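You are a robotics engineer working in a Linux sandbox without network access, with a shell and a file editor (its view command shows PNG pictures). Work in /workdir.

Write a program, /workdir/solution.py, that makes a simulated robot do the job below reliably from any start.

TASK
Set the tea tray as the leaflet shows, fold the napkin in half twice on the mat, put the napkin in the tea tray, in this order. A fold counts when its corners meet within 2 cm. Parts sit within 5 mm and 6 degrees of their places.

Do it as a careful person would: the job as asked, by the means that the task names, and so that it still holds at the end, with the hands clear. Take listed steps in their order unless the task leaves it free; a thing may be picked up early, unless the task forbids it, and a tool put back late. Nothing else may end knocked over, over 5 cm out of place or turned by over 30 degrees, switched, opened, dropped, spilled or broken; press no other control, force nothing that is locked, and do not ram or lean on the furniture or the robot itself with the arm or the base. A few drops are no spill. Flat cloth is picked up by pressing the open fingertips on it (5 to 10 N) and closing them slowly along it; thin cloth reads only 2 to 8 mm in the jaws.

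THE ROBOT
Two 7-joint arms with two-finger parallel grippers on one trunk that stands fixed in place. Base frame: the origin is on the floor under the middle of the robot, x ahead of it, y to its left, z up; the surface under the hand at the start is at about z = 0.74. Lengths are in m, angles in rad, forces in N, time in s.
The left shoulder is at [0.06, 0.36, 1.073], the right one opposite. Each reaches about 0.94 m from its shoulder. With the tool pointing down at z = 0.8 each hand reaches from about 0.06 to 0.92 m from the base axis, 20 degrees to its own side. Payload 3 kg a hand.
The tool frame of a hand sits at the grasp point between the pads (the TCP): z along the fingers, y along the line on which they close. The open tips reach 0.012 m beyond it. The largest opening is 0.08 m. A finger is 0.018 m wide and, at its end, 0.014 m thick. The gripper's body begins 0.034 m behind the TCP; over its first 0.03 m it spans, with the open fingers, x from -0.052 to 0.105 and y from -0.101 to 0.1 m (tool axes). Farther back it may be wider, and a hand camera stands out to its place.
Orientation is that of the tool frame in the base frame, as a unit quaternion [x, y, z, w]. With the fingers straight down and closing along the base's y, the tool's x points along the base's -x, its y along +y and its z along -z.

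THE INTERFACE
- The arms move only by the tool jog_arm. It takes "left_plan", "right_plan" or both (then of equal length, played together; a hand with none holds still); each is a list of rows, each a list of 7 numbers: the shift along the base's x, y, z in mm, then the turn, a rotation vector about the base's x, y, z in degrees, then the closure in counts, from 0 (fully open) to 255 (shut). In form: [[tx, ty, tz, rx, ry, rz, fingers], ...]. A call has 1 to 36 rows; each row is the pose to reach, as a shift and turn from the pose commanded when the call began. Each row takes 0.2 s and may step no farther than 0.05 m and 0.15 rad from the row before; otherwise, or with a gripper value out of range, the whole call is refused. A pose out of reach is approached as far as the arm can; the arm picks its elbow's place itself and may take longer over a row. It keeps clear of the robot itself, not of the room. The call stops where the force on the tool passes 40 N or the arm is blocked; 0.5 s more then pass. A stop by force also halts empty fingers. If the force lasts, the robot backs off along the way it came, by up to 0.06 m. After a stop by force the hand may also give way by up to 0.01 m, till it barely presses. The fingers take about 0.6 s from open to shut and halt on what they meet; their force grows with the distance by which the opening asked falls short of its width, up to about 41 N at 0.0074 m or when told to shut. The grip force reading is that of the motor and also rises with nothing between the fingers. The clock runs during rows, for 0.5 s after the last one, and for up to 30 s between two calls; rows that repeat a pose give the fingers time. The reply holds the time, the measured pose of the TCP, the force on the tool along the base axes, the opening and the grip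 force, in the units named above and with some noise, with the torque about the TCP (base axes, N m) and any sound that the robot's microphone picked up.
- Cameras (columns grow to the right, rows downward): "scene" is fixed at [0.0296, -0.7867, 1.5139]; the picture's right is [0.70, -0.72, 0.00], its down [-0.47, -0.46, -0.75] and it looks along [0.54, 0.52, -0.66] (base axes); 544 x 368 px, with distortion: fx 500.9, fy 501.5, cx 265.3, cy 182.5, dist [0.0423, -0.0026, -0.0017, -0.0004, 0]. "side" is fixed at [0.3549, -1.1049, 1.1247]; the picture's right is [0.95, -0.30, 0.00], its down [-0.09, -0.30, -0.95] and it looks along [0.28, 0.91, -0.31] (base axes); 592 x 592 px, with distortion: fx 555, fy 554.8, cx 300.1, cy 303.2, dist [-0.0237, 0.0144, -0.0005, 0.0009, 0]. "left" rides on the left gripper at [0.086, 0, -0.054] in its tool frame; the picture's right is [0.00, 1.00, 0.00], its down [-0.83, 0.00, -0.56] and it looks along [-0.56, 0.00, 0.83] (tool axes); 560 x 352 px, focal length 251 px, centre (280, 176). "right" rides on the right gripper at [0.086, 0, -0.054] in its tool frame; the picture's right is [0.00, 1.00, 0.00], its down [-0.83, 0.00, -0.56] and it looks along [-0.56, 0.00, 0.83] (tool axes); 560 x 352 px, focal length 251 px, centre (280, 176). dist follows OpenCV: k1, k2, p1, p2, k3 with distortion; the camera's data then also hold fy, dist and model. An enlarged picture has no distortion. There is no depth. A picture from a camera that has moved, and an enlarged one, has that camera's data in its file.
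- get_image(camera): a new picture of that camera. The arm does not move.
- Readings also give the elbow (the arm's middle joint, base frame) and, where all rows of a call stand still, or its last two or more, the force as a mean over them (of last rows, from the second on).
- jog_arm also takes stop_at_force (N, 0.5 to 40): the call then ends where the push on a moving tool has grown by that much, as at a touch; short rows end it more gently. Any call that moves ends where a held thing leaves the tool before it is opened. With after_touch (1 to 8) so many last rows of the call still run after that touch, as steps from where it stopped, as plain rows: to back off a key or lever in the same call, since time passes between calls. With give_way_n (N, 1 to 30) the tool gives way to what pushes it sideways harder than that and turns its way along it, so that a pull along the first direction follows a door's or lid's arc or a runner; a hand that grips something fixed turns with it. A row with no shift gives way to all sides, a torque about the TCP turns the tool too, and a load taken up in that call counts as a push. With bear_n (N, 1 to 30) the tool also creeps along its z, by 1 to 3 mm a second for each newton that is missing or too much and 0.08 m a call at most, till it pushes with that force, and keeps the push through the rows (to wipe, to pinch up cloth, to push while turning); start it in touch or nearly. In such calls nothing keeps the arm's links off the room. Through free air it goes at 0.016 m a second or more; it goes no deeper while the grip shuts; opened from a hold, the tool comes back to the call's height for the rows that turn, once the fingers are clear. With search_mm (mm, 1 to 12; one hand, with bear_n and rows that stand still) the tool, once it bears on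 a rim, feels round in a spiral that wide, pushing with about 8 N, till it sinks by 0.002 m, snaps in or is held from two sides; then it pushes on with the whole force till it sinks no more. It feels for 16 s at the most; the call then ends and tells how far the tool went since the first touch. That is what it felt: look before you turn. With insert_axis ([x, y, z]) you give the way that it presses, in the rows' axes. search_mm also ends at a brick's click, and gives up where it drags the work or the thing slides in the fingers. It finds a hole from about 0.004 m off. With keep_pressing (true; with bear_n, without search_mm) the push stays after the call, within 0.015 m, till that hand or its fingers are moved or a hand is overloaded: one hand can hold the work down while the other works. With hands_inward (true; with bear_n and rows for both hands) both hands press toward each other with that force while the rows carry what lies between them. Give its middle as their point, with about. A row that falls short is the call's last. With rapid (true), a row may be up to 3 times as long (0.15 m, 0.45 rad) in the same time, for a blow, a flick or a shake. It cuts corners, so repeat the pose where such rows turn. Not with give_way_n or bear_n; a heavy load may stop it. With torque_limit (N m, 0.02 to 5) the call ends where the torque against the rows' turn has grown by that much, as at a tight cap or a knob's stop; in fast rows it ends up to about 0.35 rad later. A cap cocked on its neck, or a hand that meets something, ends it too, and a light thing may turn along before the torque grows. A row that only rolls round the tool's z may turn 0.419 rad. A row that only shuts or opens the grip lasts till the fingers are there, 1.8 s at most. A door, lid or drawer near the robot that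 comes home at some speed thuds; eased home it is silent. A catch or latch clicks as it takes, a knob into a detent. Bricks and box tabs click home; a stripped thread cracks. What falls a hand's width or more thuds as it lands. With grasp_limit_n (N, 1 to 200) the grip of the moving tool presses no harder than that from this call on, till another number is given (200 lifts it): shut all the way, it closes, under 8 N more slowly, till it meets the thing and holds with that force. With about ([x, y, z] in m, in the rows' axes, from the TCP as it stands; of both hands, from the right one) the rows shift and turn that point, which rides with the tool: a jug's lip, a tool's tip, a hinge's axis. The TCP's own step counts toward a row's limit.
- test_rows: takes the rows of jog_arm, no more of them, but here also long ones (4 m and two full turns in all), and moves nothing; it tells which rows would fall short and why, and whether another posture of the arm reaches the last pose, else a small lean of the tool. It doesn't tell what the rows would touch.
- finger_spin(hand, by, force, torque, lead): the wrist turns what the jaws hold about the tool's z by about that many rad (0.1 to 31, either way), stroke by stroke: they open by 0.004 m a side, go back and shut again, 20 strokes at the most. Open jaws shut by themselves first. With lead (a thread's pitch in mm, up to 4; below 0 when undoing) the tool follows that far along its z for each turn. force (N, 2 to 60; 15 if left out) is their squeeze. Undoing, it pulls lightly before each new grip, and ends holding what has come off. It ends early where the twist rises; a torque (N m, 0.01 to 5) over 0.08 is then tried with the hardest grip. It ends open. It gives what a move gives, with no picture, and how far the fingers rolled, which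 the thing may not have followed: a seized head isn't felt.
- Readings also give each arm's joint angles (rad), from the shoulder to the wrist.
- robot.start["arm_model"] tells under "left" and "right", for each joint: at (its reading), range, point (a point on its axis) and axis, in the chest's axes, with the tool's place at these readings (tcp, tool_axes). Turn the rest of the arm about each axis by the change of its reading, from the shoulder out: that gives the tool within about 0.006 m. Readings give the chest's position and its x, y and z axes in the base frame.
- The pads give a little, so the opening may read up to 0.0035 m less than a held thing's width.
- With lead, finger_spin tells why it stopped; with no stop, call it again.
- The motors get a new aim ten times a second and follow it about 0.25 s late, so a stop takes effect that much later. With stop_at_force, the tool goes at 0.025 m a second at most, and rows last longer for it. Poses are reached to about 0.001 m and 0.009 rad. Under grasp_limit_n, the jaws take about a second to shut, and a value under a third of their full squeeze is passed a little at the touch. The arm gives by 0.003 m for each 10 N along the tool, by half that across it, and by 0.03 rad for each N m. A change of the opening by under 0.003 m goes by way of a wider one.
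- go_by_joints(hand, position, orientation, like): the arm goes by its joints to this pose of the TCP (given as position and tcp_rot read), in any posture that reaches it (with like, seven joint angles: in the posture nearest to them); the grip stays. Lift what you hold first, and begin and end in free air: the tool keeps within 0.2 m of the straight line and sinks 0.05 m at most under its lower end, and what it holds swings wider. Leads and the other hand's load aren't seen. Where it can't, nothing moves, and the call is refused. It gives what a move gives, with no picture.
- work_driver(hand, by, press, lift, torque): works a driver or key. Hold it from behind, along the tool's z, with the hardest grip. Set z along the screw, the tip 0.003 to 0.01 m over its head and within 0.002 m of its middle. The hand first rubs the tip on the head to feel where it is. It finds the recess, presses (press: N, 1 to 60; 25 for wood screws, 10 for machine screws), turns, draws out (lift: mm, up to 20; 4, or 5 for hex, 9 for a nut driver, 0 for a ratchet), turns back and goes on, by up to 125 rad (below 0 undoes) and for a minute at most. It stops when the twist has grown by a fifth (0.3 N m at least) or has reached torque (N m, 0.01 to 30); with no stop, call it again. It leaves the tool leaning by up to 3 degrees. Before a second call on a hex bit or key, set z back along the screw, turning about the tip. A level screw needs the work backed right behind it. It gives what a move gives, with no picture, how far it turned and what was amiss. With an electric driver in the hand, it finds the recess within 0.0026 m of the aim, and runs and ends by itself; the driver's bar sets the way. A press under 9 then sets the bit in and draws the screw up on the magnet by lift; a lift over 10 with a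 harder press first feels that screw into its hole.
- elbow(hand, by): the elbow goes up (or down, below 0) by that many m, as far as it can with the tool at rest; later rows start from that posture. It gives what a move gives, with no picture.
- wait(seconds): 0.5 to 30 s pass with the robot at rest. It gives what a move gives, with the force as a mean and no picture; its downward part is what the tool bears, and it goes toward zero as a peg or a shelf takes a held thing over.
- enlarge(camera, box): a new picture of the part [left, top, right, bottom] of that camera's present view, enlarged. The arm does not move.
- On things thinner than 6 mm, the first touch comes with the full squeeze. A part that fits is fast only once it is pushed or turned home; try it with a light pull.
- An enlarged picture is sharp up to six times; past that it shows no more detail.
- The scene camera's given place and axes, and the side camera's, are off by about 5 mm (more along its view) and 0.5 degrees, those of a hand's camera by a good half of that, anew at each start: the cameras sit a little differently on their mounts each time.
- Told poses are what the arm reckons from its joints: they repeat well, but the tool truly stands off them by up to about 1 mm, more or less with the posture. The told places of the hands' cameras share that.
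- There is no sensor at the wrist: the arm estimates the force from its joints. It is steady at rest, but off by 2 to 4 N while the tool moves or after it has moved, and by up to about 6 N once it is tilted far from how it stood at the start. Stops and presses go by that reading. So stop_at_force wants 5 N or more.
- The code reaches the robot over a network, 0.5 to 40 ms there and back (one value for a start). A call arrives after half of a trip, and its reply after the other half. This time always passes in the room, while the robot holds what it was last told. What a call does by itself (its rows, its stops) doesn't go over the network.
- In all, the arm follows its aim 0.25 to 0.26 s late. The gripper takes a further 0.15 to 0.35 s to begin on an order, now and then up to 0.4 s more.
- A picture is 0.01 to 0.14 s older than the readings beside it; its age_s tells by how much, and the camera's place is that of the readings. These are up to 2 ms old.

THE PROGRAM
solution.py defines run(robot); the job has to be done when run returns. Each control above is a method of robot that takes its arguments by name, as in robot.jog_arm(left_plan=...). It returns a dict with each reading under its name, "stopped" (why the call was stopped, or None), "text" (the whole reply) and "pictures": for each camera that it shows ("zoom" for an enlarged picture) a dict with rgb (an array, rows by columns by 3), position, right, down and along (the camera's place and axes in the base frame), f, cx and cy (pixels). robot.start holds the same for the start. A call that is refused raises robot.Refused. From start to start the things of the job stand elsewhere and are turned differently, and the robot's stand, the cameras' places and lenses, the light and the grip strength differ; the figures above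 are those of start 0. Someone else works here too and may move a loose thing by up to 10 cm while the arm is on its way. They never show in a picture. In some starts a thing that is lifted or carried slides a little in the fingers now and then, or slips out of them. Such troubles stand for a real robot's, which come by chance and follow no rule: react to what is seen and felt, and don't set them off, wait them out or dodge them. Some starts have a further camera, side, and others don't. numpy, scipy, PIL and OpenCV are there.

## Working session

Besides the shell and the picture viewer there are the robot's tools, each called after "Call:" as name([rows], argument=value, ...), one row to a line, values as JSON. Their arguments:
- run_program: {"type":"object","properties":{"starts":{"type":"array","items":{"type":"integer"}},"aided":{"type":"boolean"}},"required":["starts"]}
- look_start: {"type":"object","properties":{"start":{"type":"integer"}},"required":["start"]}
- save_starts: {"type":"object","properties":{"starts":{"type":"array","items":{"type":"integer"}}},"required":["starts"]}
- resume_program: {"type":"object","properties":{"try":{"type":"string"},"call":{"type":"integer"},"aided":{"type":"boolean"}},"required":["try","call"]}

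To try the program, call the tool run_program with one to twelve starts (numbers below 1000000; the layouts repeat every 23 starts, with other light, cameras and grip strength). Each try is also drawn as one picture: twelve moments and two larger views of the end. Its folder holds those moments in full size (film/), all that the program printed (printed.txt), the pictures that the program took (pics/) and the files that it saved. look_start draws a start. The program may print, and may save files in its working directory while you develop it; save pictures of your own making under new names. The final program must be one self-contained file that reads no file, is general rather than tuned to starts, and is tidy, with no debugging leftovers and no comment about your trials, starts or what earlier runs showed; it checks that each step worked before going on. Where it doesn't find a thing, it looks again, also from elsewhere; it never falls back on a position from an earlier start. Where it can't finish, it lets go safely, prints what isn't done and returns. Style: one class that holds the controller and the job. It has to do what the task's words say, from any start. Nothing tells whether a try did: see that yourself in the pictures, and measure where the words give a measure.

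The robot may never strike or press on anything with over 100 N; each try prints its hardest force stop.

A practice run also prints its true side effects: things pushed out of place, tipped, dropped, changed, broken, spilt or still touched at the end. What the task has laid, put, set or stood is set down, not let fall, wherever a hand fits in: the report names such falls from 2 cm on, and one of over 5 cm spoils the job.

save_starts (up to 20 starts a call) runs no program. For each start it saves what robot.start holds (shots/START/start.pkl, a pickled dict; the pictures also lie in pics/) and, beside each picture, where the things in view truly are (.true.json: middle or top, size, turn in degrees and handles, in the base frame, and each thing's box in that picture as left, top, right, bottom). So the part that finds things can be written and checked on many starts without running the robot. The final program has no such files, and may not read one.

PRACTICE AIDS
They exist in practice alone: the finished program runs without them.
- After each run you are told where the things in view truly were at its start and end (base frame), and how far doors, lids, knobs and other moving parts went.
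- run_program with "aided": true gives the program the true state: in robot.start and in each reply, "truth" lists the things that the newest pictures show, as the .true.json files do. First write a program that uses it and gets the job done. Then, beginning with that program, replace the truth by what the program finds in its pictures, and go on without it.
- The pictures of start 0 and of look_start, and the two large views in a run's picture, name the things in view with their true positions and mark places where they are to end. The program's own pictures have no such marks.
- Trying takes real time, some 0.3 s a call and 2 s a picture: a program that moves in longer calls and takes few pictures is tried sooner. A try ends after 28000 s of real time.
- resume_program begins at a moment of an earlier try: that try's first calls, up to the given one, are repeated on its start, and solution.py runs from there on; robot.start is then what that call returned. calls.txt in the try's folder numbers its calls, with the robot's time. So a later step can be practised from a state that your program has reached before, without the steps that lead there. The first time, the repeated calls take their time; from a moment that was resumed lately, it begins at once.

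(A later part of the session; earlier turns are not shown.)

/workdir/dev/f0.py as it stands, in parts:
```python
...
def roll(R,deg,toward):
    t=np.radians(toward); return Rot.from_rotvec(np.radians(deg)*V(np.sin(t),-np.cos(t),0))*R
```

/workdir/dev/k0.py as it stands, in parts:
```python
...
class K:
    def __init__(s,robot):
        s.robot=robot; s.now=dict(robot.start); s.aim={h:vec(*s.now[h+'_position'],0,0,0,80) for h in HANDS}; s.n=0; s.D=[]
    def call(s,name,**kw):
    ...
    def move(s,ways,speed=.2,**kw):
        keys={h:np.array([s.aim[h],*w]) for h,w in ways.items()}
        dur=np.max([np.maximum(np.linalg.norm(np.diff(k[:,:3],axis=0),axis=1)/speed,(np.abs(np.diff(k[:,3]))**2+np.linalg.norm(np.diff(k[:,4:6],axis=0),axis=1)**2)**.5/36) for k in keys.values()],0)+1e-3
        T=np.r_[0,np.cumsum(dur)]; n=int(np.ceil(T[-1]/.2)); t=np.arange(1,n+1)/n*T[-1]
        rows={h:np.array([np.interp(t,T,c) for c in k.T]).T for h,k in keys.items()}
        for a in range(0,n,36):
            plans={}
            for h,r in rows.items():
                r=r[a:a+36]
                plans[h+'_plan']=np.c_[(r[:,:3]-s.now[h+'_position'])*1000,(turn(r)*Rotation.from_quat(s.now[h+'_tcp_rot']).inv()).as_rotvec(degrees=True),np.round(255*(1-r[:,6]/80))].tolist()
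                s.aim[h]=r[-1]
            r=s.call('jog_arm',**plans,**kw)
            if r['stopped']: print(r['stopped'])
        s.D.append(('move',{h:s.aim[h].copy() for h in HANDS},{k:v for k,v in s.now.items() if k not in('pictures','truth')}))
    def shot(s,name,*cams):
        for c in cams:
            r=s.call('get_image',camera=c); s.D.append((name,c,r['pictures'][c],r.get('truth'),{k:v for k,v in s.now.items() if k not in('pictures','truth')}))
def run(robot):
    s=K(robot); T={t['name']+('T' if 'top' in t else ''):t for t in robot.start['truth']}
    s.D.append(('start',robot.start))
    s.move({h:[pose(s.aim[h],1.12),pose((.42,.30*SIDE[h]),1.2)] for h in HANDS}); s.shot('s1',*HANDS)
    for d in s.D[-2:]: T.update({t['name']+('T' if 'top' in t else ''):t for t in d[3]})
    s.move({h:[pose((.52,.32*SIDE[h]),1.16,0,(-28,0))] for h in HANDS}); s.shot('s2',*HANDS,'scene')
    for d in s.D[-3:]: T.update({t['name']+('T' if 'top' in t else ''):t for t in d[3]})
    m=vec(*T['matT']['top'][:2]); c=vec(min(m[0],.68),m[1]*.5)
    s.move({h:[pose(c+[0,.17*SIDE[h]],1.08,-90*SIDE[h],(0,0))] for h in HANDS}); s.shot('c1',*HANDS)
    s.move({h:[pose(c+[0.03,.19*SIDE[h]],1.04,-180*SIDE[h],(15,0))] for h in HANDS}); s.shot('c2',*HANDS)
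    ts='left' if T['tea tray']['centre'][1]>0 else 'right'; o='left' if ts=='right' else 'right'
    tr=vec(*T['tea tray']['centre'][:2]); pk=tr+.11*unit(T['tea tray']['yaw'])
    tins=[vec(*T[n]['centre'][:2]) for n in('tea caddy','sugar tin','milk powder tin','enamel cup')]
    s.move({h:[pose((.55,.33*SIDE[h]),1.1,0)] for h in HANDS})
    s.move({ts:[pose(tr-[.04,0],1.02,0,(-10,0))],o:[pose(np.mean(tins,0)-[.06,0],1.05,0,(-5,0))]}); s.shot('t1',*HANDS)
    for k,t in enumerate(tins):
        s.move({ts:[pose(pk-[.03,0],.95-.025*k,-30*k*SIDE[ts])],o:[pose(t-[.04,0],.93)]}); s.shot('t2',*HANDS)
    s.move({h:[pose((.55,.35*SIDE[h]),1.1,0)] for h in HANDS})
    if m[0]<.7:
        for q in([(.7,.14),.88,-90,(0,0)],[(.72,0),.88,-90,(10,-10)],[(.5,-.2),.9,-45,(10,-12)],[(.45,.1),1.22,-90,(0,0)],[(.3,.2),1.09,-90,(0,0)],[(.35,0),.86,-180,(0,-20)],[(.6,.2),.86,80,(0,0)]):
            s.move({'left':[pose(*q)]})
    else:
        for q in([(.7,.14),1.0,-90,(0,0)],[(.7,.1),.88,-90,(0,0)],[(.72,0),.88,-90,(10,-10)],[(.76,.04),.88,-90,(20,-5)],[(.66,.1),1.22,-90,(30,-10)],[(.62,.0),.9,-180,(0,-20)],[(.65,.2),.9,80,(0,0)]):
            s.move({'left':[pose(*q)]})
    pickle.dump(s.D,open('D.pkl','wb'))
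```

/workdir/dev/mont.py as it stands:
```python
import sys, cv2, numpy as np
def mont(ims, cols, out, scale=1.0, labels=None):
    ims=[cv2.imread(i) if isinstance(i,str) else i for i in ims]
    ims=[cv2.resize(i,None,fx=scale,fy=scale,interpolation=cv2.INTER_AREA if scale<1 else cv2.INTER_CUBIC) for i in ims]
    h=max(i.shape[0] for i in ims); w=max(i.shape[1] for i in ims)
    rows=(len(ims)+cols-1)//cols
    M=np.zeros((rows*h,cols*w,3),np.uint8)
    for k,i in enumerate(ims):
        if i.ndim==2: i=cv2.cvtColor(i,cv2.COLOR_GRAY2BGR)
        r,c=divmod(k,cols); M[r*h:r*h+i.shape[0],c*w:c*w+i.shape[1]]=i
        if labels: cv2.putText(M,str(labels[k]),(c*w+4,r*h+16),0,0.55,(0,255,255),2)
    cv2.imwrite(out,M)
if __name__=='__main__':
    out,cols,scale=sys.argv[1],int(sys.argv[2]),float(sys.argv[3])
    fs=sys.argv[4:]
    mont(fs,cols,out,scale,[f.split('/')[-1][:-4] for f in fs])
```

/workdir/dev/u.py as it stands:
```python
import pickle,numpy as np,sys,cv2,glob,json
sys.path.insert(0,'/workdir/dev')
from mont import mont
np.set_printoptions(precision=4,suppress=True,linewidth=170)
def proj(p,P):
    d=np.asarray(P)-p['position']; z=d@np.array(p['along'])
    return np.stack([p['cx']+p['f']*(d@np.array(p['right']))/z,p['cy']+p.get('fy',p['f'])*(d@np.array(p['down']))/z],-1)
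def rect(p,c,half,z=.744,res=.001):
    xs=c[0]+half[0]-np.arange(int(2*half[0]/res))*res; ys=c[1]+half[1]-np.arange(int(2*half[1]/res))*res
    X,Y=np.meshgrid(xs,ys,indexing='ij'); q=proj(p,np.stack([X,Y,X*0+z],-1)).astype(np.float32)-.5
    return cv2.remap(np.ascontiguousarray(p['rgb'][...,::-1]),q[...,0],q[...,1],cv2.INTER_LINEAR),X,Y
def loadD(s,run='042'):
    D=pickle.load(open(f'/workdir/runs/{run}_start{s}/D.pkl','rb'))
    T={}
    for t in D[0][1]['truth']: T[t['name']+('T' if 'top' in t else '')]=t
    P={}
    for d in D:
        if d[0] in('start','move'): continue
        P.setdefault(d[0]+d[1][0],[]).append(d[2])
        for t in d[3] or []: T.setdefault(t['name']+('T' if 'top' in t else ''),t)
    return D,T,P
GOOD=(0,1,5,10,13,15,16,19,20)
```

View /workdir/dev/a.png

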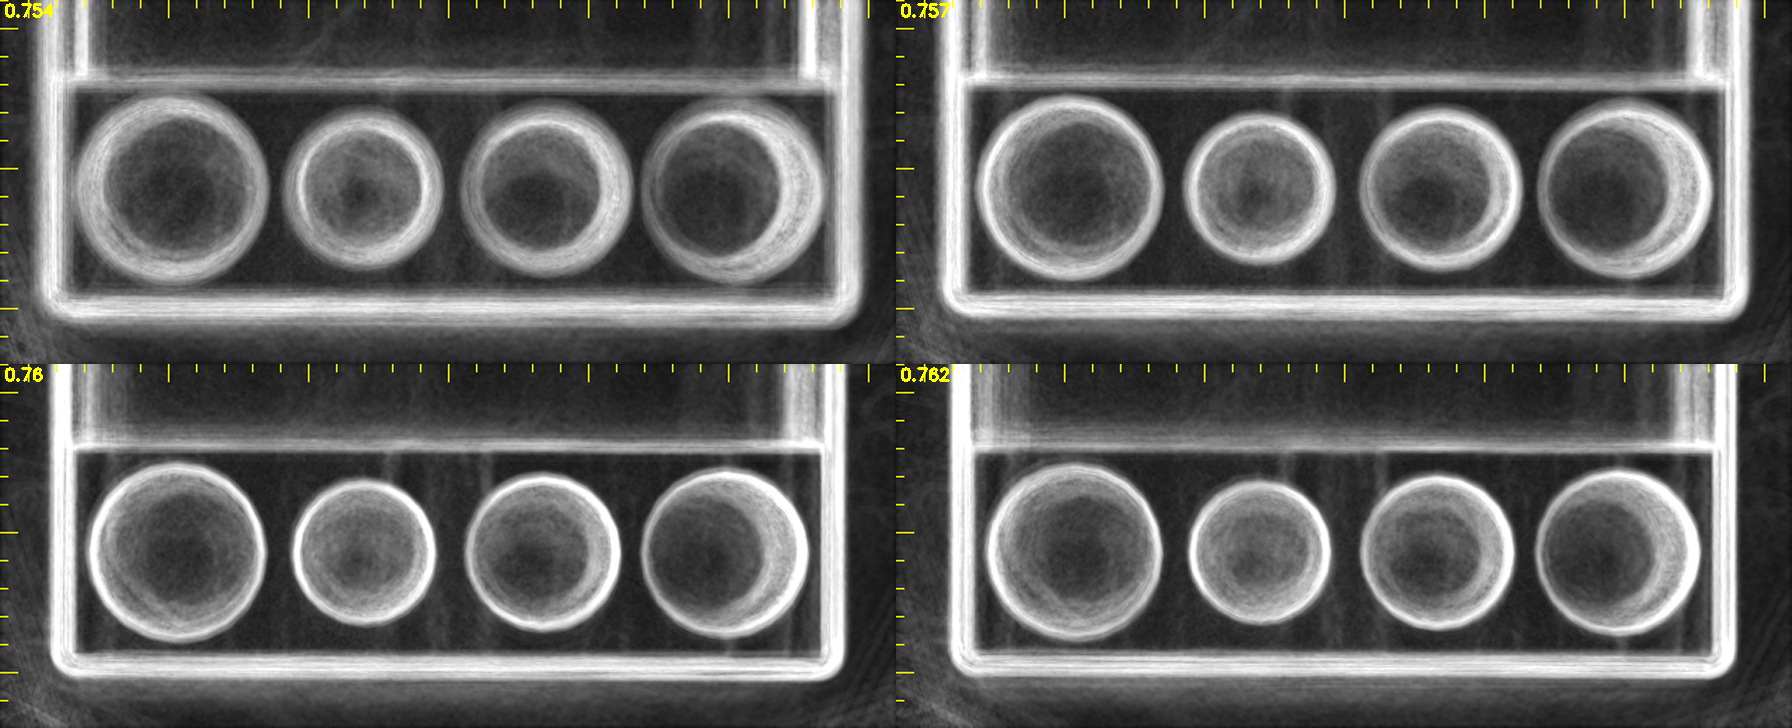

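```bash
mkdir -p /workdir/src; cd /workdir; cat > src/1_head.py <<'E'
"""Sets the tea tray, folds the napkin in half twice on the mat and lays it in the tray.

A pose is [x, y, z, yaw, lean x, lean y, opening] in metres, degrees and millimetres. The yaw points
away from the hand's camera, the fingers close across it, and the lean is the way they point.
Colours are log ratios (red/green, blue/green, brightness) measured against the table's wood.
"""
import itertools

import cv2
import numpy as np
from scipy import ndimage, optimize, signal
from scipy.spatial.transform import Rotation

HANDS = ("left", "right")
SIDE = {"left": 1, "right": -1}
OTHER = {"left": "right", "right": "left"}
UP = np.array([0.0, 0.0, 1.0])

SHOULDER = {hand: np.array([0.06, 0.36 * SIDE[hand], 1.073]) for hand in HANDS}
UPPER_ARM, FOREARM, TOOL_LENGTH, WRIST_OFFSET = 0.3266, 0.3928, 0.207, 0.088
CAMERA_PLACE = np.array([0.086, 0.0, -0.054])
# Balls (x, y, z, radius) in tool axes that stand for one shut finger and for the rest of the hand.
FINGER_BALLS = np.array([[0, 0.007, 0.003, 0.010], [0, 0.014, -0.010, 0.012],
                         [0, 0.024, -0.022, 0.015], [0, 0.038, -0.038, 0.018]])
HAND_BALLS = np.array([[0, y, -0.066, 0.032] for y in (-0.07, -0.035, 0, 0.035, 0.07)]
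                      + [[-0.03, 0, -0.056, 0.022], [0.082, 0, -0.059, 0.025], [0.05, 0, -0.075, 0.03],
                         [0, 0, -0.13, 0.06], [0, 0, -0.19, 0.055], [0, 0, -0.245, 0.05]])
FINGERS = 2 * len(FINGER_BALLS)

TABLE_Z, MAT_Z, TRAY_FLOOR_Z, POCKET_RIM_Z, TRAY_RIM_Z = 0.740, 0.743, 0.746, 0.760, 0.762
LEAFLET_TOP_Z, LEAFLET_DEPTH, LEAFLET_SLOPE = 1.005, 0.195, np.radians(18)
TRAY_HALF = np.array([0.15, 0.14])
COMPARTMENT, COMPARTMENT_HALF = np.array([-0.038, 0.0]), np.array([0.105, 0.133])
MAT_COLOUR, PAPER_COLOUR = np.array([-0.30, 0.42]), np.array([-0.12, 0.24])
# The parts in the leaflet's order: radius, height and the pocket's place in the tray.
PARTS = {"tea caddy": (0.0275, 0.073, (0.107, 0.0986)),
         "sugar tin": (0.0255, 0.055, (0.107, 0.0335)),
         "milk powder tin": (0.0235, 0.051, (0.107, -0.0304)),
         "enamel cup": (0.0295, 0.062, (0.107, -0.0968))}


def vec(*values):
    return np.array(values, float)


def length(v):
    return np.linalg.norm(v, axis=-1)


def normed(v):
    return v / np.maximum(length(v), 1e-9)[..., None]


def unit(degrees):
    return np.stack([np.cos(np.radians(degrees)), np.sin(np.radians(degrees))], -1)


def heading(v):
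    return np.degrees(np.arctan2(v[..., 1], v[..., 0]))


def wrap(value, centre=0.0, period=360.0):
    return (value - centre + period / 2) % period - period / 2 + centre


def axes(degrees):
    """Rows: the direction at that angle and the one a quarter turn to its left."""
    return np.array([unit(degrees), unit(degrees + 90)])


def at_height(xy, z):
    xy = np.asarray(xy, float)
    return np.concatenate([xy[..., :2], np.broadcast_to(z, xy.shape[:-1])[..., None]], -1)


def pose(xy, z, yaw=0.0, lean=(0.0, 0.0), opening=80.0):
    """One pose, or an array of them where the arguments are arrays."""
    xy, lean = np.asarray(xy, float), np.asarray(lean, float)
    return np.stack(np.broadcast_arrays(xy[..., 0], xy[..., 1], z, yaw, lean[..., 0], lean[..., 1], opening), -1)


def shifted(poses, xy=(0.0, 0.0), z=0.0, opening=None):
    result = poses + pose(xy, z, opening=0.0)
    if opening is not None:
        result[..., 6] = opening
    return result


def grid(*ranges):
    """Every combination of the given values, as one flat array for each of them."""
    return [g.ravel() for g in np.meshgrid(*ranges, indexing="ij")]


class TeaTrayJob:
    """The controller of both arms and their cameras, and the job that they do."""

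    def __init__(self, robot):
        self.robot = robot
        self.now = dict(robot.start)
        self.aim = {hand: pose((0, 0), 0) for hand in HANDS}
        self.load = {hand: None for hand in HANDS}
        self.mount = {hand: np.zeros(6) for hand in HANDS}
        self.wood = {}
        self.table = self.mat = self.mat_half = self.leaflet = self.tray = self.wall = self.tray_hand = None
        self.parts = {}
        self.napkin = np.zeros((0, 2))
        for hand in HANDS:
            self.aim[hand] = self.measured(hand)

E
cat > src/2_motion.py <<'E'
    # ---------------------------------------------------------------- moving

    def call(self, control, **arguments):
        reply = getattr(self.robot, control)(**arguments)
        self.now.update(reply)
        return reply

    @staticmethod
    def tilt(poses):
        return Rotation.from_rotvec(np.stack([poses[..., 5], -poses[..., 4], 0 * poses[..., 4]], -1), degrees=True)

    def turn(self, poses):
        spin = Rotation.from_rotvec(poses[..., 3, None] * UP, degrees=True)
        return self.tilt(poses) * spin * Rotation.from_quat([0, 1, 0, 0])

    def measured(self, hand):
        x, _, z = Rotation.from_quat(self.now[hand + "_tcp_rot"]).as_matrix().T
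        place = self.now[hand + "_position"]
        result = pose(place, place[2], 0, normed(z[:2]) * np.degrees(np.arccos(min(1, -z[2]))), self.aim[hand][6])
        result[3] = wrap(heading(-self.tilt(result).inv().apply(x)), self.aim[hand][3])
        return result

    def width(self, hand):
        return self.now[hand + "_gripper_width"]

    @staticmethod
    def rows(start, ways, speed, spin=36.0):
        """Cuts the ways of the hands into rows of 0.2 s; all hands pass their n-th pose together."""
        keys = {hand: np.array([start[hand], *way]) for hand, way in ways.items()}
        steps = np.diff(list(keys.values()), axis=1)
        lasts = np.maximum(length(steps[..., :3]) / speed, length(steps[..., 3:6]) / spin).max(0)
        times = np.r_[0, np.cumsum(np.maximum(lasts, 0.1))]
        count = int(np.ceil(times[-1] / 0.2))
        moments = np.arange(1, count + 1) / count * times[-1]
        return {hand: np.array([np.interp(moments, times, column) for column in key.T]).T for hand, key in keys.items()}

    def play(self, rows, **options):
        """Plays rows of poses; returns why they were stopped, or None."""
        count = len(next(iter(rows.values())))
        for first in range(0, count, 36):
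            plans = {}
            for hand, poses in rows.items():
                poses = poses[first:first + 36]
                turns = self.turn(poses) * Rotation.from_quat(self.now[hand + "_tcp_rot"]).inv()
                plans[hand + "_plan"] = np.c_[1000 * (poses[:, :3] - self.now[hand + "_position"]),
                                              turns.as_rotvec(degrees=True),
                                              np.round(255 * (1 - np.clip(poses[:, 6], 0, 80) / 80))].tolist()
                self.aim[hand] = poses[-1].copy()
            stopped = self.call("jog_arm", **plans, **options)["stopped"]
            for hand in rows:
                actual = self.measured(hand)
                miss = actual - self.aim[hand]
                if stopped or "bear_n" in options or length(miss[:3]) > 0.004 or length(miss[3:6]) > 1.2:
                    self.aim[hand] = actual
            if stopped:
                return stopped
        return None

    def move(self, ways, speed=0.21, **options):
        return self.play(self.rows(self.aim, ways, speed), **options)

    def set_fingers(self, openings, **options):
        self.play({hand: np.array([shifted(self.aim[hand], opening=opening)] * 2)
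                   for hand, opening in openings.items()}, **options)

    def touch(self, hand, lowest, force=6.0):
        """Lowers the hand till it meets something; tells whether it did."""
        goal = shifted(self.aim[hand], z=lowest - self.aim[hand][2])
        return bool(self.move({hand: [goal]}, 0.018, stop_at_force=force))

    def rise(self, hands, by=0.08):
        self.move({hand: [self.within_reach(hand, shifted(self.aim[hand], z=by))] for hand in hands}, 0.12)

    # ---------------------------------------------------------------- keeping clear

    def arm(self, hand, poses):
        """The arm at each of the poses: centres and radii of its balls, and how far its joints are from their ends."""
        tool = self.turn(poses).as_matrix()
        local = np.tile(np.r_[FINGER_BALLS, FINGER_BALLS, HAND_BALLS], (len(poses), 1, 1))
        local[:, :FINGERS, 1] += np.maximum(poses[:, 6:] / 2000, PARTS[self.load[hand]][0] if self.load[hand] else 0)
        local[:, :FINGERS // 2, 1] *= -1
        centres = poses[:, None, :3] + local[..., :3] @ tool.transpose(0, 2, 1)

        along = tool[:, :, 2]
        flange = poses[:, :3] - TOOL_LENGTH * along
        forearm = normed((flange - SHOULDER[hand]) * [1, 1, 0])
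        for _ in range(3):
            outward = normed(forearm - along * (forearm * along).sum(1, keepdims=True))
            wrist = flange - WRIST_OFFSET * outward
            span = wrist - SHOULDER[hand]
            reach, level = length(span), normed(span * [1, 1, 0])
            opened = np.clip((UPPER_ARM ** 2 + reach ** 2 - FOREARM ** 2) / (2 * UPPER_ARM * reach), -1, 1)
            raised = (np.arcsin(span[:, 2] / reach) + np.arccos(opened))[:, None]
            elbow = SHOULDER[hand] + UPPER_ARM * (level * np.cos(raised) + UP * np.sin(raised))
            slope = np.arctan2((wrist - elbow)[:, 2], ((wrist - elbow) * level).sum(1)) - np.radians(12.1)
            forearm = level * np.cos(slope)[:, None] + UP * np.sin(slope)[:, None]
        across = np.cross(UP, level)
        links = [elbow + share * (wrist - elbow) + side * half * across for side in (-1, 1)
                 for share, half in ((0, 0.06), (0.33, 0.04), (0.66, 0.035), (1, 0.035))]
        links.append((elbow + SHOULDER[hand]) / 2)

        twist = SIDE[hand] * (poses[:, 3] - heading(self.tilt(poses).inv().apply(outward)))
        bend = np.degrees(np.arccos(np.clip((forearm * along).sum(1), -1, 1)))
        inward = np.degrees(slope - np.arctan2(along[:, 2], (along * level).sum(1)))
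        angles = np.minimum.reduce([twist + 203, 113 - twist, bend - 9, inward + 3])
        joints = np.minimum.reduce([0.712 - reach, reach - 0.215, 0.002 * angles])
        radii = np.r_[local[0, :, 3], np.full(len(links), 0.062)]
        return np.concatenate([centres, np.stack(links, 1)], 1), radii, joints

    @staticmethod
    def outside(*distances):
        """Distance from a body, given the distances beyond its faces, which meet at right angles."""
        distances = np.array(np.broadcast_arrays(*distances))
        return np.sqrt((np.maximum(distances, 0) ** 2).sum(0)) + np.minimum(distances.max(0), 0)

    def room(self, points, skip=()):
        """Distance of the points from the wall, the leaflet, the tray and the parts."""
        gaps = [np.full(points.shape[:-1], 1.0)]
        if self.wall is not None:
            gaps.append(abs(self.wall) - np.sign(self.wall) * points[..., 1])
        if self.leaflet is not None:
            front, side = np.moveaxis((points[..., :2] - self.leaflet[:2]) @ axes(self.leaflet[2]).T, -1, 0)
            face = front * np.cos(LEAFLET_SLOPE) + (points[..., 2] - TABLE_Z) * np.sin(LEAFLET_SLOPE)
            section = np.maximum.reduce([face, -front - LEAFLET_DEPTH, points[..., 2] - LEAFLET_TOP_Z])
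            gaps.append(self.outside(section, abs(side) - self.leaflet[3]) - 0.004)
        if self.tray is not None and "tray" not in skip:
            beyond = abs((points[..., :2] - self.tray[:2]) @ axes(self.tray[2]).T) - TRAY_HALF
            gaps.append(self.outside(beyond[..., 0], beyond[..., 1], points[..., 2] - TRAY_RIM_Z))
        for name, foot in self.parts.items():
            if name not in skip and name not in self.load.values():
                radius, height, _ = PARTS[name]
                gaps.append(self.outside(length(points[..., :2] - foot[:2]) - radius, points[..., 2] - foot[2] - height))
        return np.min(gaps, 0)

    def slack(self, poses, skip=()):
        """For poses of one hand or of both, the least room that is left, in metres; below zero they can't be taken."""
        gaps, balls = [], []
        for hand, own in poses.items():
            centres, radii, joints = self.arm(hand, own.reshape(-1, 7))
            floor = (centres[:, FINGERS:, 2] - radii[FINGERS:]).min(1) - MAT_Z
            gaps += [joints, floor + 0.008, (self.room(centres, skip) - radii).min(1)]
            balls.append((centres.astype(np.float32), radii))
        if len(balls) == 2:
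            (a, a_radii), (b, b_radii) = balls
            squares = (a * a).sum(2)[:, :, None] + (b * b).sum(2)[:, None] - 2 * a @ b.transpose(0, 2, 1)
            gaps.append((np.sqrt(np.maximum(squares, 0)) - a_radii[:, None] - b_radii).min((1, 2)))
        shape = max((own.shape[:-1] for own in poses.values()), key=np.prod)
        return np.min(np.broadcast_arrays(*gaps), 0).reshape(shape)

    def within_reach(self, hand, wanted):
        """The pose, moved toward the shoulder or away from it as far as the arm needs."""
        inward = normed(SHOULDER[hand][:2] - wanted[:2])
        steps = np.linspace(-0.12, 0.12, 25)
        options = shifted(wanted, steps[:, None] * inward)
        return options[np.argmax(np.minimum(self.arm(hand, options)[2], 0.008) - 0.1 * abs(steps))]

    def rest(self, hand):
        return pose((0.47, 0.33 * SIDE[hand]), 1.12, -45 * SIDE[hand], opening=self.aim[hand][6])

    def travel(self, goals, speed=0.21, low=0.85, skip=()):
        """Takes the hands to their goals by the quickest clear way, going sideways no lower than `low`."""
        def arch(hand, height, by_rest):
            start, goal = self.aim[hand], goals[hand]
            if length(goal[:2] - start[:2]) < 0.015 and abs(goal[3] - start[3]) < 10 and height == low:
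                return [start, (start + goal) / 2, goal, goal]
            ends = [self.within_reach(hand, shifted(end, z=height - end[2])) if end[2] < height else end
                    for end in (start, goal)]
            middle = self.rest(hand) if by_rest else self.within_reach(hand, (ends[0] + ends[1]) / 2)
            return [ends[0], middle, ends[1], goal]

        orders = [[list(goals)]] + ([[[hand], [OTHER[hand]]] for hand in HANDS] if len(goals) == 2 else [])
        ends = {hand: np.array([self.aim[hand], goals.get(hand, self.aim[hand])]) for hand in HANDS}
        wanted = min(0.02, self.slack(ends, skip).min() - 0.002)
        options = []
        for by_rest, height, order in itertools.product((False, True), (low, 0.92, 1.0, 1.07, 1.15), orders):
            place, least, count = dict(self.aim), 1.0, 0
            stages = [{hand: arch(hand, max(height, low), by_rest) for hand in group} for group in order]
            for ways in stages:
                rows = self.rows(place, ways, 0.1, 25)
                least = min(least, self.slack({**place, **rows}, skip).min())
                count += len(next(iter(rows.values())))
                place.update({hand: way[-1] for hand, way in ways.items()})
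            options.append((count + 6000 * max(0, wanted - least), least, stages))
            if least >= wanted:
                break
        _, least, stages = min(options, key=lambda option: option[0])
        if least < min(wanted, 0) - 0.006:
            idle = [hand for hand in HANDS if hand not in goals and self.aim[hand][6] > 0]
            if not idle:
                raise RuntimeError("there is no clear way for the arms")
            return self.travel({**goals, idle[0]: self.rest(idle[0])}, speed, low, skip)
        for ways in stages:
            stopped = self.move(ways, speed)
            if stopped:
                return stopped
        return None

E
cat > src/3_see.py <<'E'
    # ---------------------------------------------------------------- pictures

    def picture(self, hand, around=None):
        """A picture of that hand's camera, enlarged to the points `around` if there are any."""
        tool = Rotation.from_quat(self.now[hand + "_tcp_rot"]).as_matrix()
        box = None
        if around is not None:
            nominal = dict(hand=hand, tool=tool, position=self.now[hand + "_position"] + tool @ CAMERA_PLACE,
                           axes=tool @ np.array([[0, 1, 0], [-0.826, 0, -0.563], [-0.563, 0, 0.826]]).T,
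                           f=251.0, centre=vec(280, 176))
            pixels = self.pixels(nominal, np.reshape(around, (-1, 3)))
            box = np.r_[np.maximum(pixels.min(0), 0), np.minimum(pixels.max(0), [560, 352])].astype(int)
        if box is None or min(box[2:] - box[:2]) < 30:
            raw = self.call("get_image", camera=hand)["pictures"][hand]
        else:
            raw = self.call("enlarge", camera=hand, box=box.tolist())["pictures"]["zoom"]
        return self.develop(hand, raw)

    def develop(self, hand, raw):
        rgb = np.asarray(raw["rgb"], np.float32)
        logs = np.log(cv2.GaussianBlur(rgb, (0, 0), 0.9) + 4)
        colour = np.dstack([logs[..., 0] - logs[..., 1], logs[..., 2] - logs[..., 1], logs[..., 1]])
        if hand not in self.wood:
            woody = colour[(abs(colour[..., 0] - 0.18) < 0.16) & (abs(colour[..., 1] + 0.47) < 0.25)]
            self.wood[hand] = np.median(woody[woody[:, 2] > np.percentile(woody[:, 2], 40)], 0)
        picture = dict(hand=hand, tool=Rotation.from_quat(self.now[hand + "_tcp_rot"]).as_matrix(),
                       position=vec(*raw["position"]), axes=np.array([raw["right"], raw["down"], raw["along"]]).T,
                       f=raw["f"], centre=vec(raw["cx"], raw["cy"]), rgb=rgb, colour=colour - self.wood[hand])
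        balls = []
        for side in HANDS:
            place = shifted(self.measured(side), opening=1000 * self.width(side))
            centres, radii, _ = self.arm(side, place[None])
            count = FINGERS if side == hand else None
            balls.append(np.c_[centres[0], np.minimum(1.5 * radii, radii + 0.015)][:count])
            if self.load[side]:
                radius, height, _ = PARTS[self.load[side]]
                balls.append([[*(place[:3] - UP * drop), 1.45 * radius] for drop in (0, height - 0.025)])
        picture["clear"] = ~self.hidden(picture, np.concatenate(balls))
        return picture

    def hidden(self, picture, balls):
        """The pixels that the balls (x, y, z, radius) cover."""
        height, width = picture["rgb"].shape[:2]
        origin, rays = self.rays(picture, np.stack(np.meshgrid(np.arange(2, width, 4), np.arange(2, height, 4)), -1))
        offsets = balls[:, :3] - origin
        depths = normed(rays) @ offsets.T
        covered = (depths > 0) & (length(offsets) ** 2 - depths ** 2 < balls[:, 3] ** 2)
        return cv2.resize(covered.any(-1).astype(np.uint8), (width, height), interpolation=cv2.INTER_NEAREST) > 0

    def camera(self, picture):
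        """The camera's place and axes, corrected for how it sits on its mount."""
        mount, tool = self.mount[picture["hand"]], picture["tool"]
        return picture["position"] + tool @ mount[:3], Rotation.from_rotvec(tool @ mount[3:]).as_matrix() @ picture["axes"]

    def pixels(self, picture, points):
        origin, frame = self.camera(picture)
        local = (points - origin) @ frame
        return local[..., :2] / np.maximum(local[..., 2:], 1e-3) * picture["f"] + picture["centre"]

    def rays(self, picture, pixels):
        origin, frame = self.camera(picture)
        return origin, at_height((pixels - picture["centre"]) / picture["f"], 1.0) @ frame.T

    def on_plane(self, picture, pixels, z):
        origin, rays = self.rays(picture, pixels)
        return origin[:2] + rays[..., :2] * ((z - origin[2]) / np.minimum(rays[..., 2], -1e-3))[..., None]

    def sample(self, picture, layer, points):
        """The layer's values where the points (rows by columns) show; NaN where they are out of sight."""
        pixels = (self.pixels(picture, points) - 0.5).astype(np.float32)
        values = cv2.remap(layer.astype(np.float32), pixels, None, cv2.INTER_LINEAR, borderMode=cv2.BORDER_REPLICATE)
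        values[cv2.remap(picture["clear"].astype(np.uint8), pixels, None, cv2.INTER_NEAREST) == 0] = np.nan
        return values

    @staticmethod
    def plane(centre, half, step, z, angle=0.0):
        """A level grid of points; its first index runs along `angle`."""
        offsets = np.stack(np.meshgrid(*[np.arange(-h, h + step / 2, step) for h in half], indexing="ij"), -1)
        return at_height(centre[:2] + offsets @ axes(angle), z)

    @staticmethod
    def blobs(mask, least=1):
        """The connected parts of a mask, the largest first."""
        count, labels, stats, _ = cv2.connectedComponentsWithStats(mask.astype(np.uint8))
        order = 1 + np.argsort(-stats[1:count, cv2.CC_STAT_AREA])
        return [labels == label for label in order if stats[label, cv2.CC_STAT_AREA] >= least]

    @staticmethod
    def morph(mask, operation, radius):
        disc = cv2.getStructuringElement(cv2.MORPH_ELLIPSE, (2 * int(radius) + 1,) * 2)
        return cv2.morphologyEx(mask.astype(np.uint8), operation, disc) > 0

    @staticmethod
    def outline(place, half, count=40):
        """Points along the sides of a rectangle at place (x, y, yaw), and their outward normals."""
        frame, along = axes(place[2]), np.linspace(-0.93, 0.93, count)[:, None]
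        sides = [(sign * frame[i], half[i], half[1 - i] * frame[1 - i]) for i in (0, 1) for sign in (1, -1)]
        return (np.concatenate([place[:2] + distance * normal + along * side for normal, distance, side in sides]),
                np.repeat([side[0] for side in sides], count, 0))

    def viewpoint(self, hand, target, height, slant=0.012, keep=None):
        """A pose from which the hand's camera looks down on the target from about that height."""
        yaw, lean, aside = grid(np.arange(-210, 211, 15), (-23, -12, 0), (-0.4, -0.2, 0, 0.2, 0.4))
        skew = np.degrees(np.arctan(aside)) - 23 - lean
        poses = pose((0, 0), 0, yaw, lean[:, None] * unit(yaw), 80 if self.aim[hand][6] > 0 else 0)
        eye = at_height(target[:2] - (aside * height)[:, None] * unit(yaw), TABLE_Z + height)
        poses[:, :3] = eye - self.turn(poses).apply(CAMERA_PLACE)
        other = self.aim[OTHER[hand]] if keep is None else keep
        cost = (4 * np.maximum(0.025 - self.slack({hand: poses, OTHER[hand]: other}), 0) + slant * (aside / 0.2) ** 2
                + 0.0003 * skew ** 2 + 0.0001 * abs(yaw - self.aim[hand][3]) + 0.03 * length(poses[:, :3] - self.aim[hand][:3]))
        return cost.min(), poses[np.argmin(cost)]

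    def view(self, hands, target, half, height, slant=0.012):
        """Looks down on the target with whichever of the hands suits best; an empty hand in the way steps aside."""
        options = []
        for hand in hands:
            other = OTHER[hand]
            in_way = self.aim[other][6] > 0 and length(self.aim[other][:2] - target[:2]) < half + 0.17
            aside = {other: self.rest(other)} if in_way else {}
            if in_way and length(aside[other][:2] - target[:2]) < half + 0.17:
                aside[other][2] += 0.08
            cost, goal = self.viewpoint(hand, target, height, slant, aside.get(other))
            options.append((cost, hand, {hand: goal, **aside}))
        _, hand, goals = min(options, key=lambda option: option[0])
        self.travel(goals)
        return self.picture(hand, self.plane(target, (half, half), half, MAT_Z, goals[hand][3]))

E
cat > src/4_survey.py <<'E'
    # ---------------------------------------------------------------- finding the things

    def survey(self):
        """Finds the mat, the table, the leaflet, the tray and the parts, and how the hand cameras sit."""
        def look(place, z, yaw, lean):
            self.move({hand: [pose(place * vec(1, SIDE[hand]), z, -yaw * SIDE[hand], lean)] for hand in HANDS})
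            return [self.picture(hand) for hand in HANDS]

        self.move({hand: [shifted(self.aim[hand], z=max(0, 1.1 - self.aim[hand][2]))] for hand in HANDS})
        pictures = look((0.46, 0.30), 1.2, 0, (-12, 0)) + look((0.58, 0.28), 1.17, 0, (0, 0))
        self.find_table(pictures)
        ahead = np.clip(self.mat[0], 0.5, 0.68)
        pictures += look((ahead, 0.19), 1.1, 90, (0, 0)) + look((ahead + 0.03, 0.2), 1.07, 170, (15, 0))
        self.calibrate(pictures)
        self.find_leaflet(pictures)
        self.find_loose_things(pictures)

    def overhead(self, pictures, points):
        """The colours at the points, one layer for each picture."""
        return np.array([self.sample(picture, picture["colour"], points) for picture in pictures])

    @staticmethod
    def share(found, colours):
        """In how large a share of the pictures that show a point it passed the test."""
        return found.sum(0) / np.maximum(np.isfinite(colours[..., 0]).sum(0), 1)

    def find_table(self, pictures):
        points = self.plane(vec(0.7, 0), (0.55, 0.9), 0.004, TABLE_Z)
        colours = self.overhead(pictures, points)
        wood = self.morph(self.share(length(colours[..., :2]) < 0.09, colours) > 0.4, cv2.MORPH_OPEN, 2)
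        if not wood.any():
            raise RuntimeError("the table was not found")
        self.table = np.percentile(points[wood][:, :2], (0.2, 99.8), axis=0)
        inside = ((points[..., :2] > self.table[0]) & (points[..., :2] < self.table[1])).all(-1)
        blue = self.share(length(colours[..., :2] - MAT_COLOUR) < 0.11, colours) > 0.5
        mats = self.blobs(self.morph(blue & inside, cv2.MORPH_OPEN, 2), 2000)
        if not mats:
            raise RuntimeError("the mat was not found")
        centre, size, angle = cv2.minAreaRect(points[mats[0]][:, :2].astype(np.float32))
        turns = round(angle / 90)
        self.mat, self.mat_half = vec(*centre, angle - 90 * turns), np.roll(size, turns) / 2 + 0.002
        near_end = self.table[np.argmin(abs(self.table[:, 1] - self.mat[1])), 1]
        self.wall = near_end + 0.025 * np.sign(near_end)

    def calibrate(self, pictures):
        """Fits the mat and both camera mounts so that the mat's edges agree in all pictures."""
        def adopt(values):
            self.mat, self.mat_half = values[:3], values[3:5]
            self.mount = dict(zip(HANDS, values[5:].reshape(2, 6)))
            return self.outline(self.mat, self.mat_half)

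        def misses(values):
            points, normals = adopt(values)
            parts = [values[5:] / np.tile([0.003] * 3 + [0.005] * 3, 2)]
            for picture, good, pixels, z in edges:
                seen = self.on_plane(picture, pixels, z)
                distance = length(at_height(seen, z) - picture["position"])
                parts.append(((seen - points[good]) * normals[good]).sum(1) / (0.002 * distance))
            return np.concatenate(parts)

        values = np.r_[self.mat, self.mat_half, np.zeros(12)]
        for reach in (0.018, 0.007):
            points, normals = adopt(values)
            offsets, edges = np.linspace(-reach, reach, 61), []
            for picture in pictures:
                z = np.where(((picture["position"][:2] - points) * normals).sum(1) > 0, TABLE_Z, MAT_Z)
                lines = at_height(points[:, None] + offsets[:, None] * normals[:, None], z[:, None])
                colour = self.sample(picture, picture["colour"][..., :2], lines)
                good = (length(colour[:, :8].mean(1) - MAT_COLOUR) < 0.13) & (length(colour[:, -8:].mean(1)) < 0.1)
                light = np.nan_to_num(self.sample(picture, picture["rgb"][..., 0] ** 2.2, lines))[good]
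                rising = ndimage.gaussian_filter1d(light, 3, order=1, mode="nearest")
                weights = np.maximum(rising - 0.5 * rising.max(1, keepdims=True), 0) + 1e-9
                found = points[good] + (weights @ offsets / weights.sum(1))[:, None] * normals[good]
                edges.append((picture, good, self.pixels(picture, at_height(found, z[good])), z[good]))
            scale = np.r_[0.001, 0.001, 0.1, np.full(14, 0.001)]
            values = optimize.least_squares(misses, values, loss="soft_l1", x_scale=scale).x
        adopt(values)

    def find_leaflet(self, pictures):
        """The middle of the leaflet's foot, the way that it faces and its half width."""
        points = self.plane(self.table.mean(0), (self.table[1] - self.table[0]) / 2 - 0.01, 0.003, TABLE_Z)
        colours = self.overhead(pictures, points)
        bare = (length(colours[..., :2]) < 0.1) | (length(colours[..., :2] - MAT_COLOUR) < 0.11)
        paper = (length(colours[..., :2] - PAPER_COLOUR) < 0.1) & (colours[..., 2] > -0.6)
        off_mat = (abs((points[..., :2] - self.mat[:2]) @ axes(self.mat[2]).T) > self.mat_half).any(-1)
        sheet = (self.share(paper, colours) > 0.3) & (self.share(bare, colours) < 0.26) & off_mat
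        sheets = self.blobs(self.morph(self.morph(sheet, cv2.MORPH_CLOSE, 2), cv2.MORPH_OPEN, 2), 600)
        if not sheets:
            raise RuntimeError("the leaflet was not found")
        hull = cv2.convexHull(points[sheets[0]][:, :2].astype(np.float32))[:, 0].astype(float)
        facing = heading(self.mat[:2] - hull.mean(0))
        angles = 180 * round(facing / 180) + np.arange(-30, 30, 0.5)
        cloud = points[sheets[0]][:, :2]
        fronts = cloud @ unit(angles).T
        foot = fronts > np.percentile(fronts, 99.7, axis=0) - 0.012
        best = np.argmax(foot.sum(0))
        frame = axes(angles[best])
        ends = np.percentile(cloud[foot[:, best]] @ frame[1], (0, 100))
        middle = vec(np.percentile(fronts[:, best], 99.7) + 0.002, ends.mean()) @ frame
        self.leaflet = vec(*middle, angles[best], max(0.21, np.diff(ends)[0] / 2))

    def leaflet_pixels(self, picture):
        """The pixels that the leaflet covers."""
        back = (LEAFLET_TOP_Z - TABLE_Z) * np.tan(LEAFLET_SLOPE)
        section = [(0.004, TABLE_Z), (0.01 - back, LEAFLET_TOP_Z + 0.005), (-0.02 - back, LEAFLET_TOP_Z + 0.005),
                   (-LEAFLET_DEPTH, TABLE_Z)]
        corners = np.array([at_height(self.leaflet[:2] + vec(front, side * (self.leaflet[3] + 0.008)) @ axes(self.leaflet[2]), z)
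                            for front, z in section for side in (-1, 1)])
        shares = np.linspace(0, 1, 12)[:, None, None, None]
        points = (shares * corners[:, None] + (1 - shares) * corners).reshape(-1, 3)
        origin, frame = self.camera(picture)
        points = points[(points - origin) @ frame[:, 2] > 0.02]
        mask = np.zeros(picture["clear"].shape, np.uint8)
        if len(points):
            cv2.fillConvexPoly(mask, cv2.convexHull(self.pixels(picture, points).astype(np.int32)), 1)
        return mask > 0

    def find_loose_things(self, pictures):
        if not self.find_tray(pictures):
            raise RuntimeError("the tray was not found")
        self.tray_hand = "left" if self.tray[1] > 0 else "right"
        for name in PARTS:
            sightings = [found for picture in pictures for found in self.find_part(picture, name)]
            if sightings:
                places = np.array([foot for _, foot in sightings])
                agree = length(places[:, None] - places) < 0.015
                best = np.argmax(agree @ [1 / (miss + 0.001) for miss, _ in sightings])
                self.parts[name] = np.median(places[agree[best]], 0)
        points = self.plane(self.mat, self.mat_half + 0.1, 0.004, MAT_Z + 0.01)
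        seen = np.array([self.sample(picture, self.napkin_pixels(picture), points) for picture in pictures])
        cloth = self.blobs(self.share(seen > 0.5, seen[..., None]) > 0.55)
        if cloth:
            self.napkin = points[cloth[0]][::5, :2]

    def napkin_pixels(self, picture):
        """The pixels that show the napkin: its red checks and the white between them."""
        red, blue = picture["colour"][..., 0], picture["colour"][..., 1]
        scale = picture["f"] / (picture["position"][2] - MAT_Z)
        checks = (red > 0.38) & (blue > 0.08) & ~self.leaflet_pixels(picture)
        near = self.morph(checks, cv2.MORPH_DILATE, np.ceil(0.016 * scale))
        cloth = checks | (near & (blue > 0.14) & (red - 0.5 * blue > -0.37))
        return self.morph(self.morph(cloth, cv2.MORPH_CLOSE, np.ceil(0.002 * scale)), cv2.MORPH_OPEN, np.ceil(0.002 * scale))

    def find_tray(self, pictures):
        """Looks for the tray anywhere on the table."""
        step = 0.005
        points = self.plane(self.table.mean(0), (self.table[1] - self.table[0]) / 2 + 0.05, step, POCKET_RIM_Z)
        colours = self.overhead(pictures, points)
        red, blue = colours[..., 0], colours[..., 1]
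        brown = (red > -0.03) & (red < 0.45) & (blue > -0.5) & ((red + blue > 0.11) | (red > 0.15))
        evidence = self.share(brown, colours) - 0.4 * np.isfinite(red).any(0)
        offsets = self.plane(vec(0, 0), (0.22, 0.22), step, 0)[..., :2]
        guesses = []
        for angle in range(0, 90, 4):
            shape = (abs(offsets @ axes(angle).T) < TRAY_HALF.mean()).all(-1)
            scores = signal.fftconvolve(evidence, shape, "same")
            guesses.append((scores.max(), *points.reshape(-1, 3)[scores.argmax(), :2], angle))
        guess = vec(*max(guesses)[1:])
        nearest = sorted(pictures, key=lambda p: -np.isfinite(self.sample(p, p["clear"], self.plane(guess, TRAY_HALF, 0.02, TABLE_Z))).sum()
                         / length(p["position"] - at_height(guess, TABLE_Z)) ** 0.5)
        fits = [self.fit_tray(nearest[0], guess + vec(0, 0, turn), 0.024, 6) for turn in (0, 90, 180, 270)]
        score, place = max(fits, key=lambda fit: fit[0])
        if score > 0.3:
            self.tray = place
        return score > 0.3

    def fit_tray(self, picture, guess, reach, swing):
        """Lays the tray's rim and pockets on the picture's edges; returns how well they fit, and where."""
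        rim, rim_normals = self.outline(vec(0, 0, 0), TRAY_HALF - 0.0005, 20)
        ring = unit(np.arange(0, 360, 12))
        points = np.concatenate([rim] + [pocket + (radius + 0.0017) * ring for radius, _, pocket in PARTS.values()]
                                + [np.c_[np.full(20, 0.0695), np.linspace(-0.125, 0.125, 20)]])
        normals = np.concatenate([rim_normals] + [ring] * len(PARTS) + [np.tile([1.0, 0.0], (20, 1))])
        z = np.where(np.arange(len(points)) < len(rim), TRAY_RIM_Z, POCKET_RIM_Z)
        seated = [[*(foot + UP * share * PARTS[name][1]), 1.25 * PARTS[name][0]] for name, foot in self.parts.items()
                  for share in (0.3, 0.8) if name not in self.load.values()]
        if seated:
            picture = dict(picture, clear=picture["clear"] & ~self.hidden(picture, np.array(seated)))
        scale = picture["f"] / length(picture["position"] - at_height(guess, TABLE_Z))

        def scores(places, light, gap):
            cos, sin = unit(places[:, 2]).T[..., None]
            sides = [np.stack([places[:, :1] + x * cos - y * sin, places[:, 1:2] + x * sin + y * cos], -1)
                     for x, y in ((points + gap * normals).T, (points - gap * normals).T)]
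            outer, inner = (self.sample(picture, light, at_height(side, z)) for side in sides)
            steps = np.tanh(abs(outer - inner) / 0.15)
            return np.nansum(steps, 1) / np.maximum(np.isfinite(steps).sum(1), 60)

        best = guess
        for blur, reach, swing in ((0.0015, reach, swing), (0.001, 0.004, 1.5), (0.0006, 0.0012, 0.4)):
            light = cv2.GaussianBlur(np.log(picture["rgb"].mean(2) + 4), (0, 0), max(0.6, blur * scale))
            shifts = np.linspace(-reach, reach, 2 * max(4, int(reach / 0.002)) + 1)
            places = best + np.stack(grid(shifts, shifts, np.linspace(-swing, swing, 2 * max(4, int(swing)) + 1)), -1)
            found = scores(places, light, max(1.5 * blur, 0.8 / scale))
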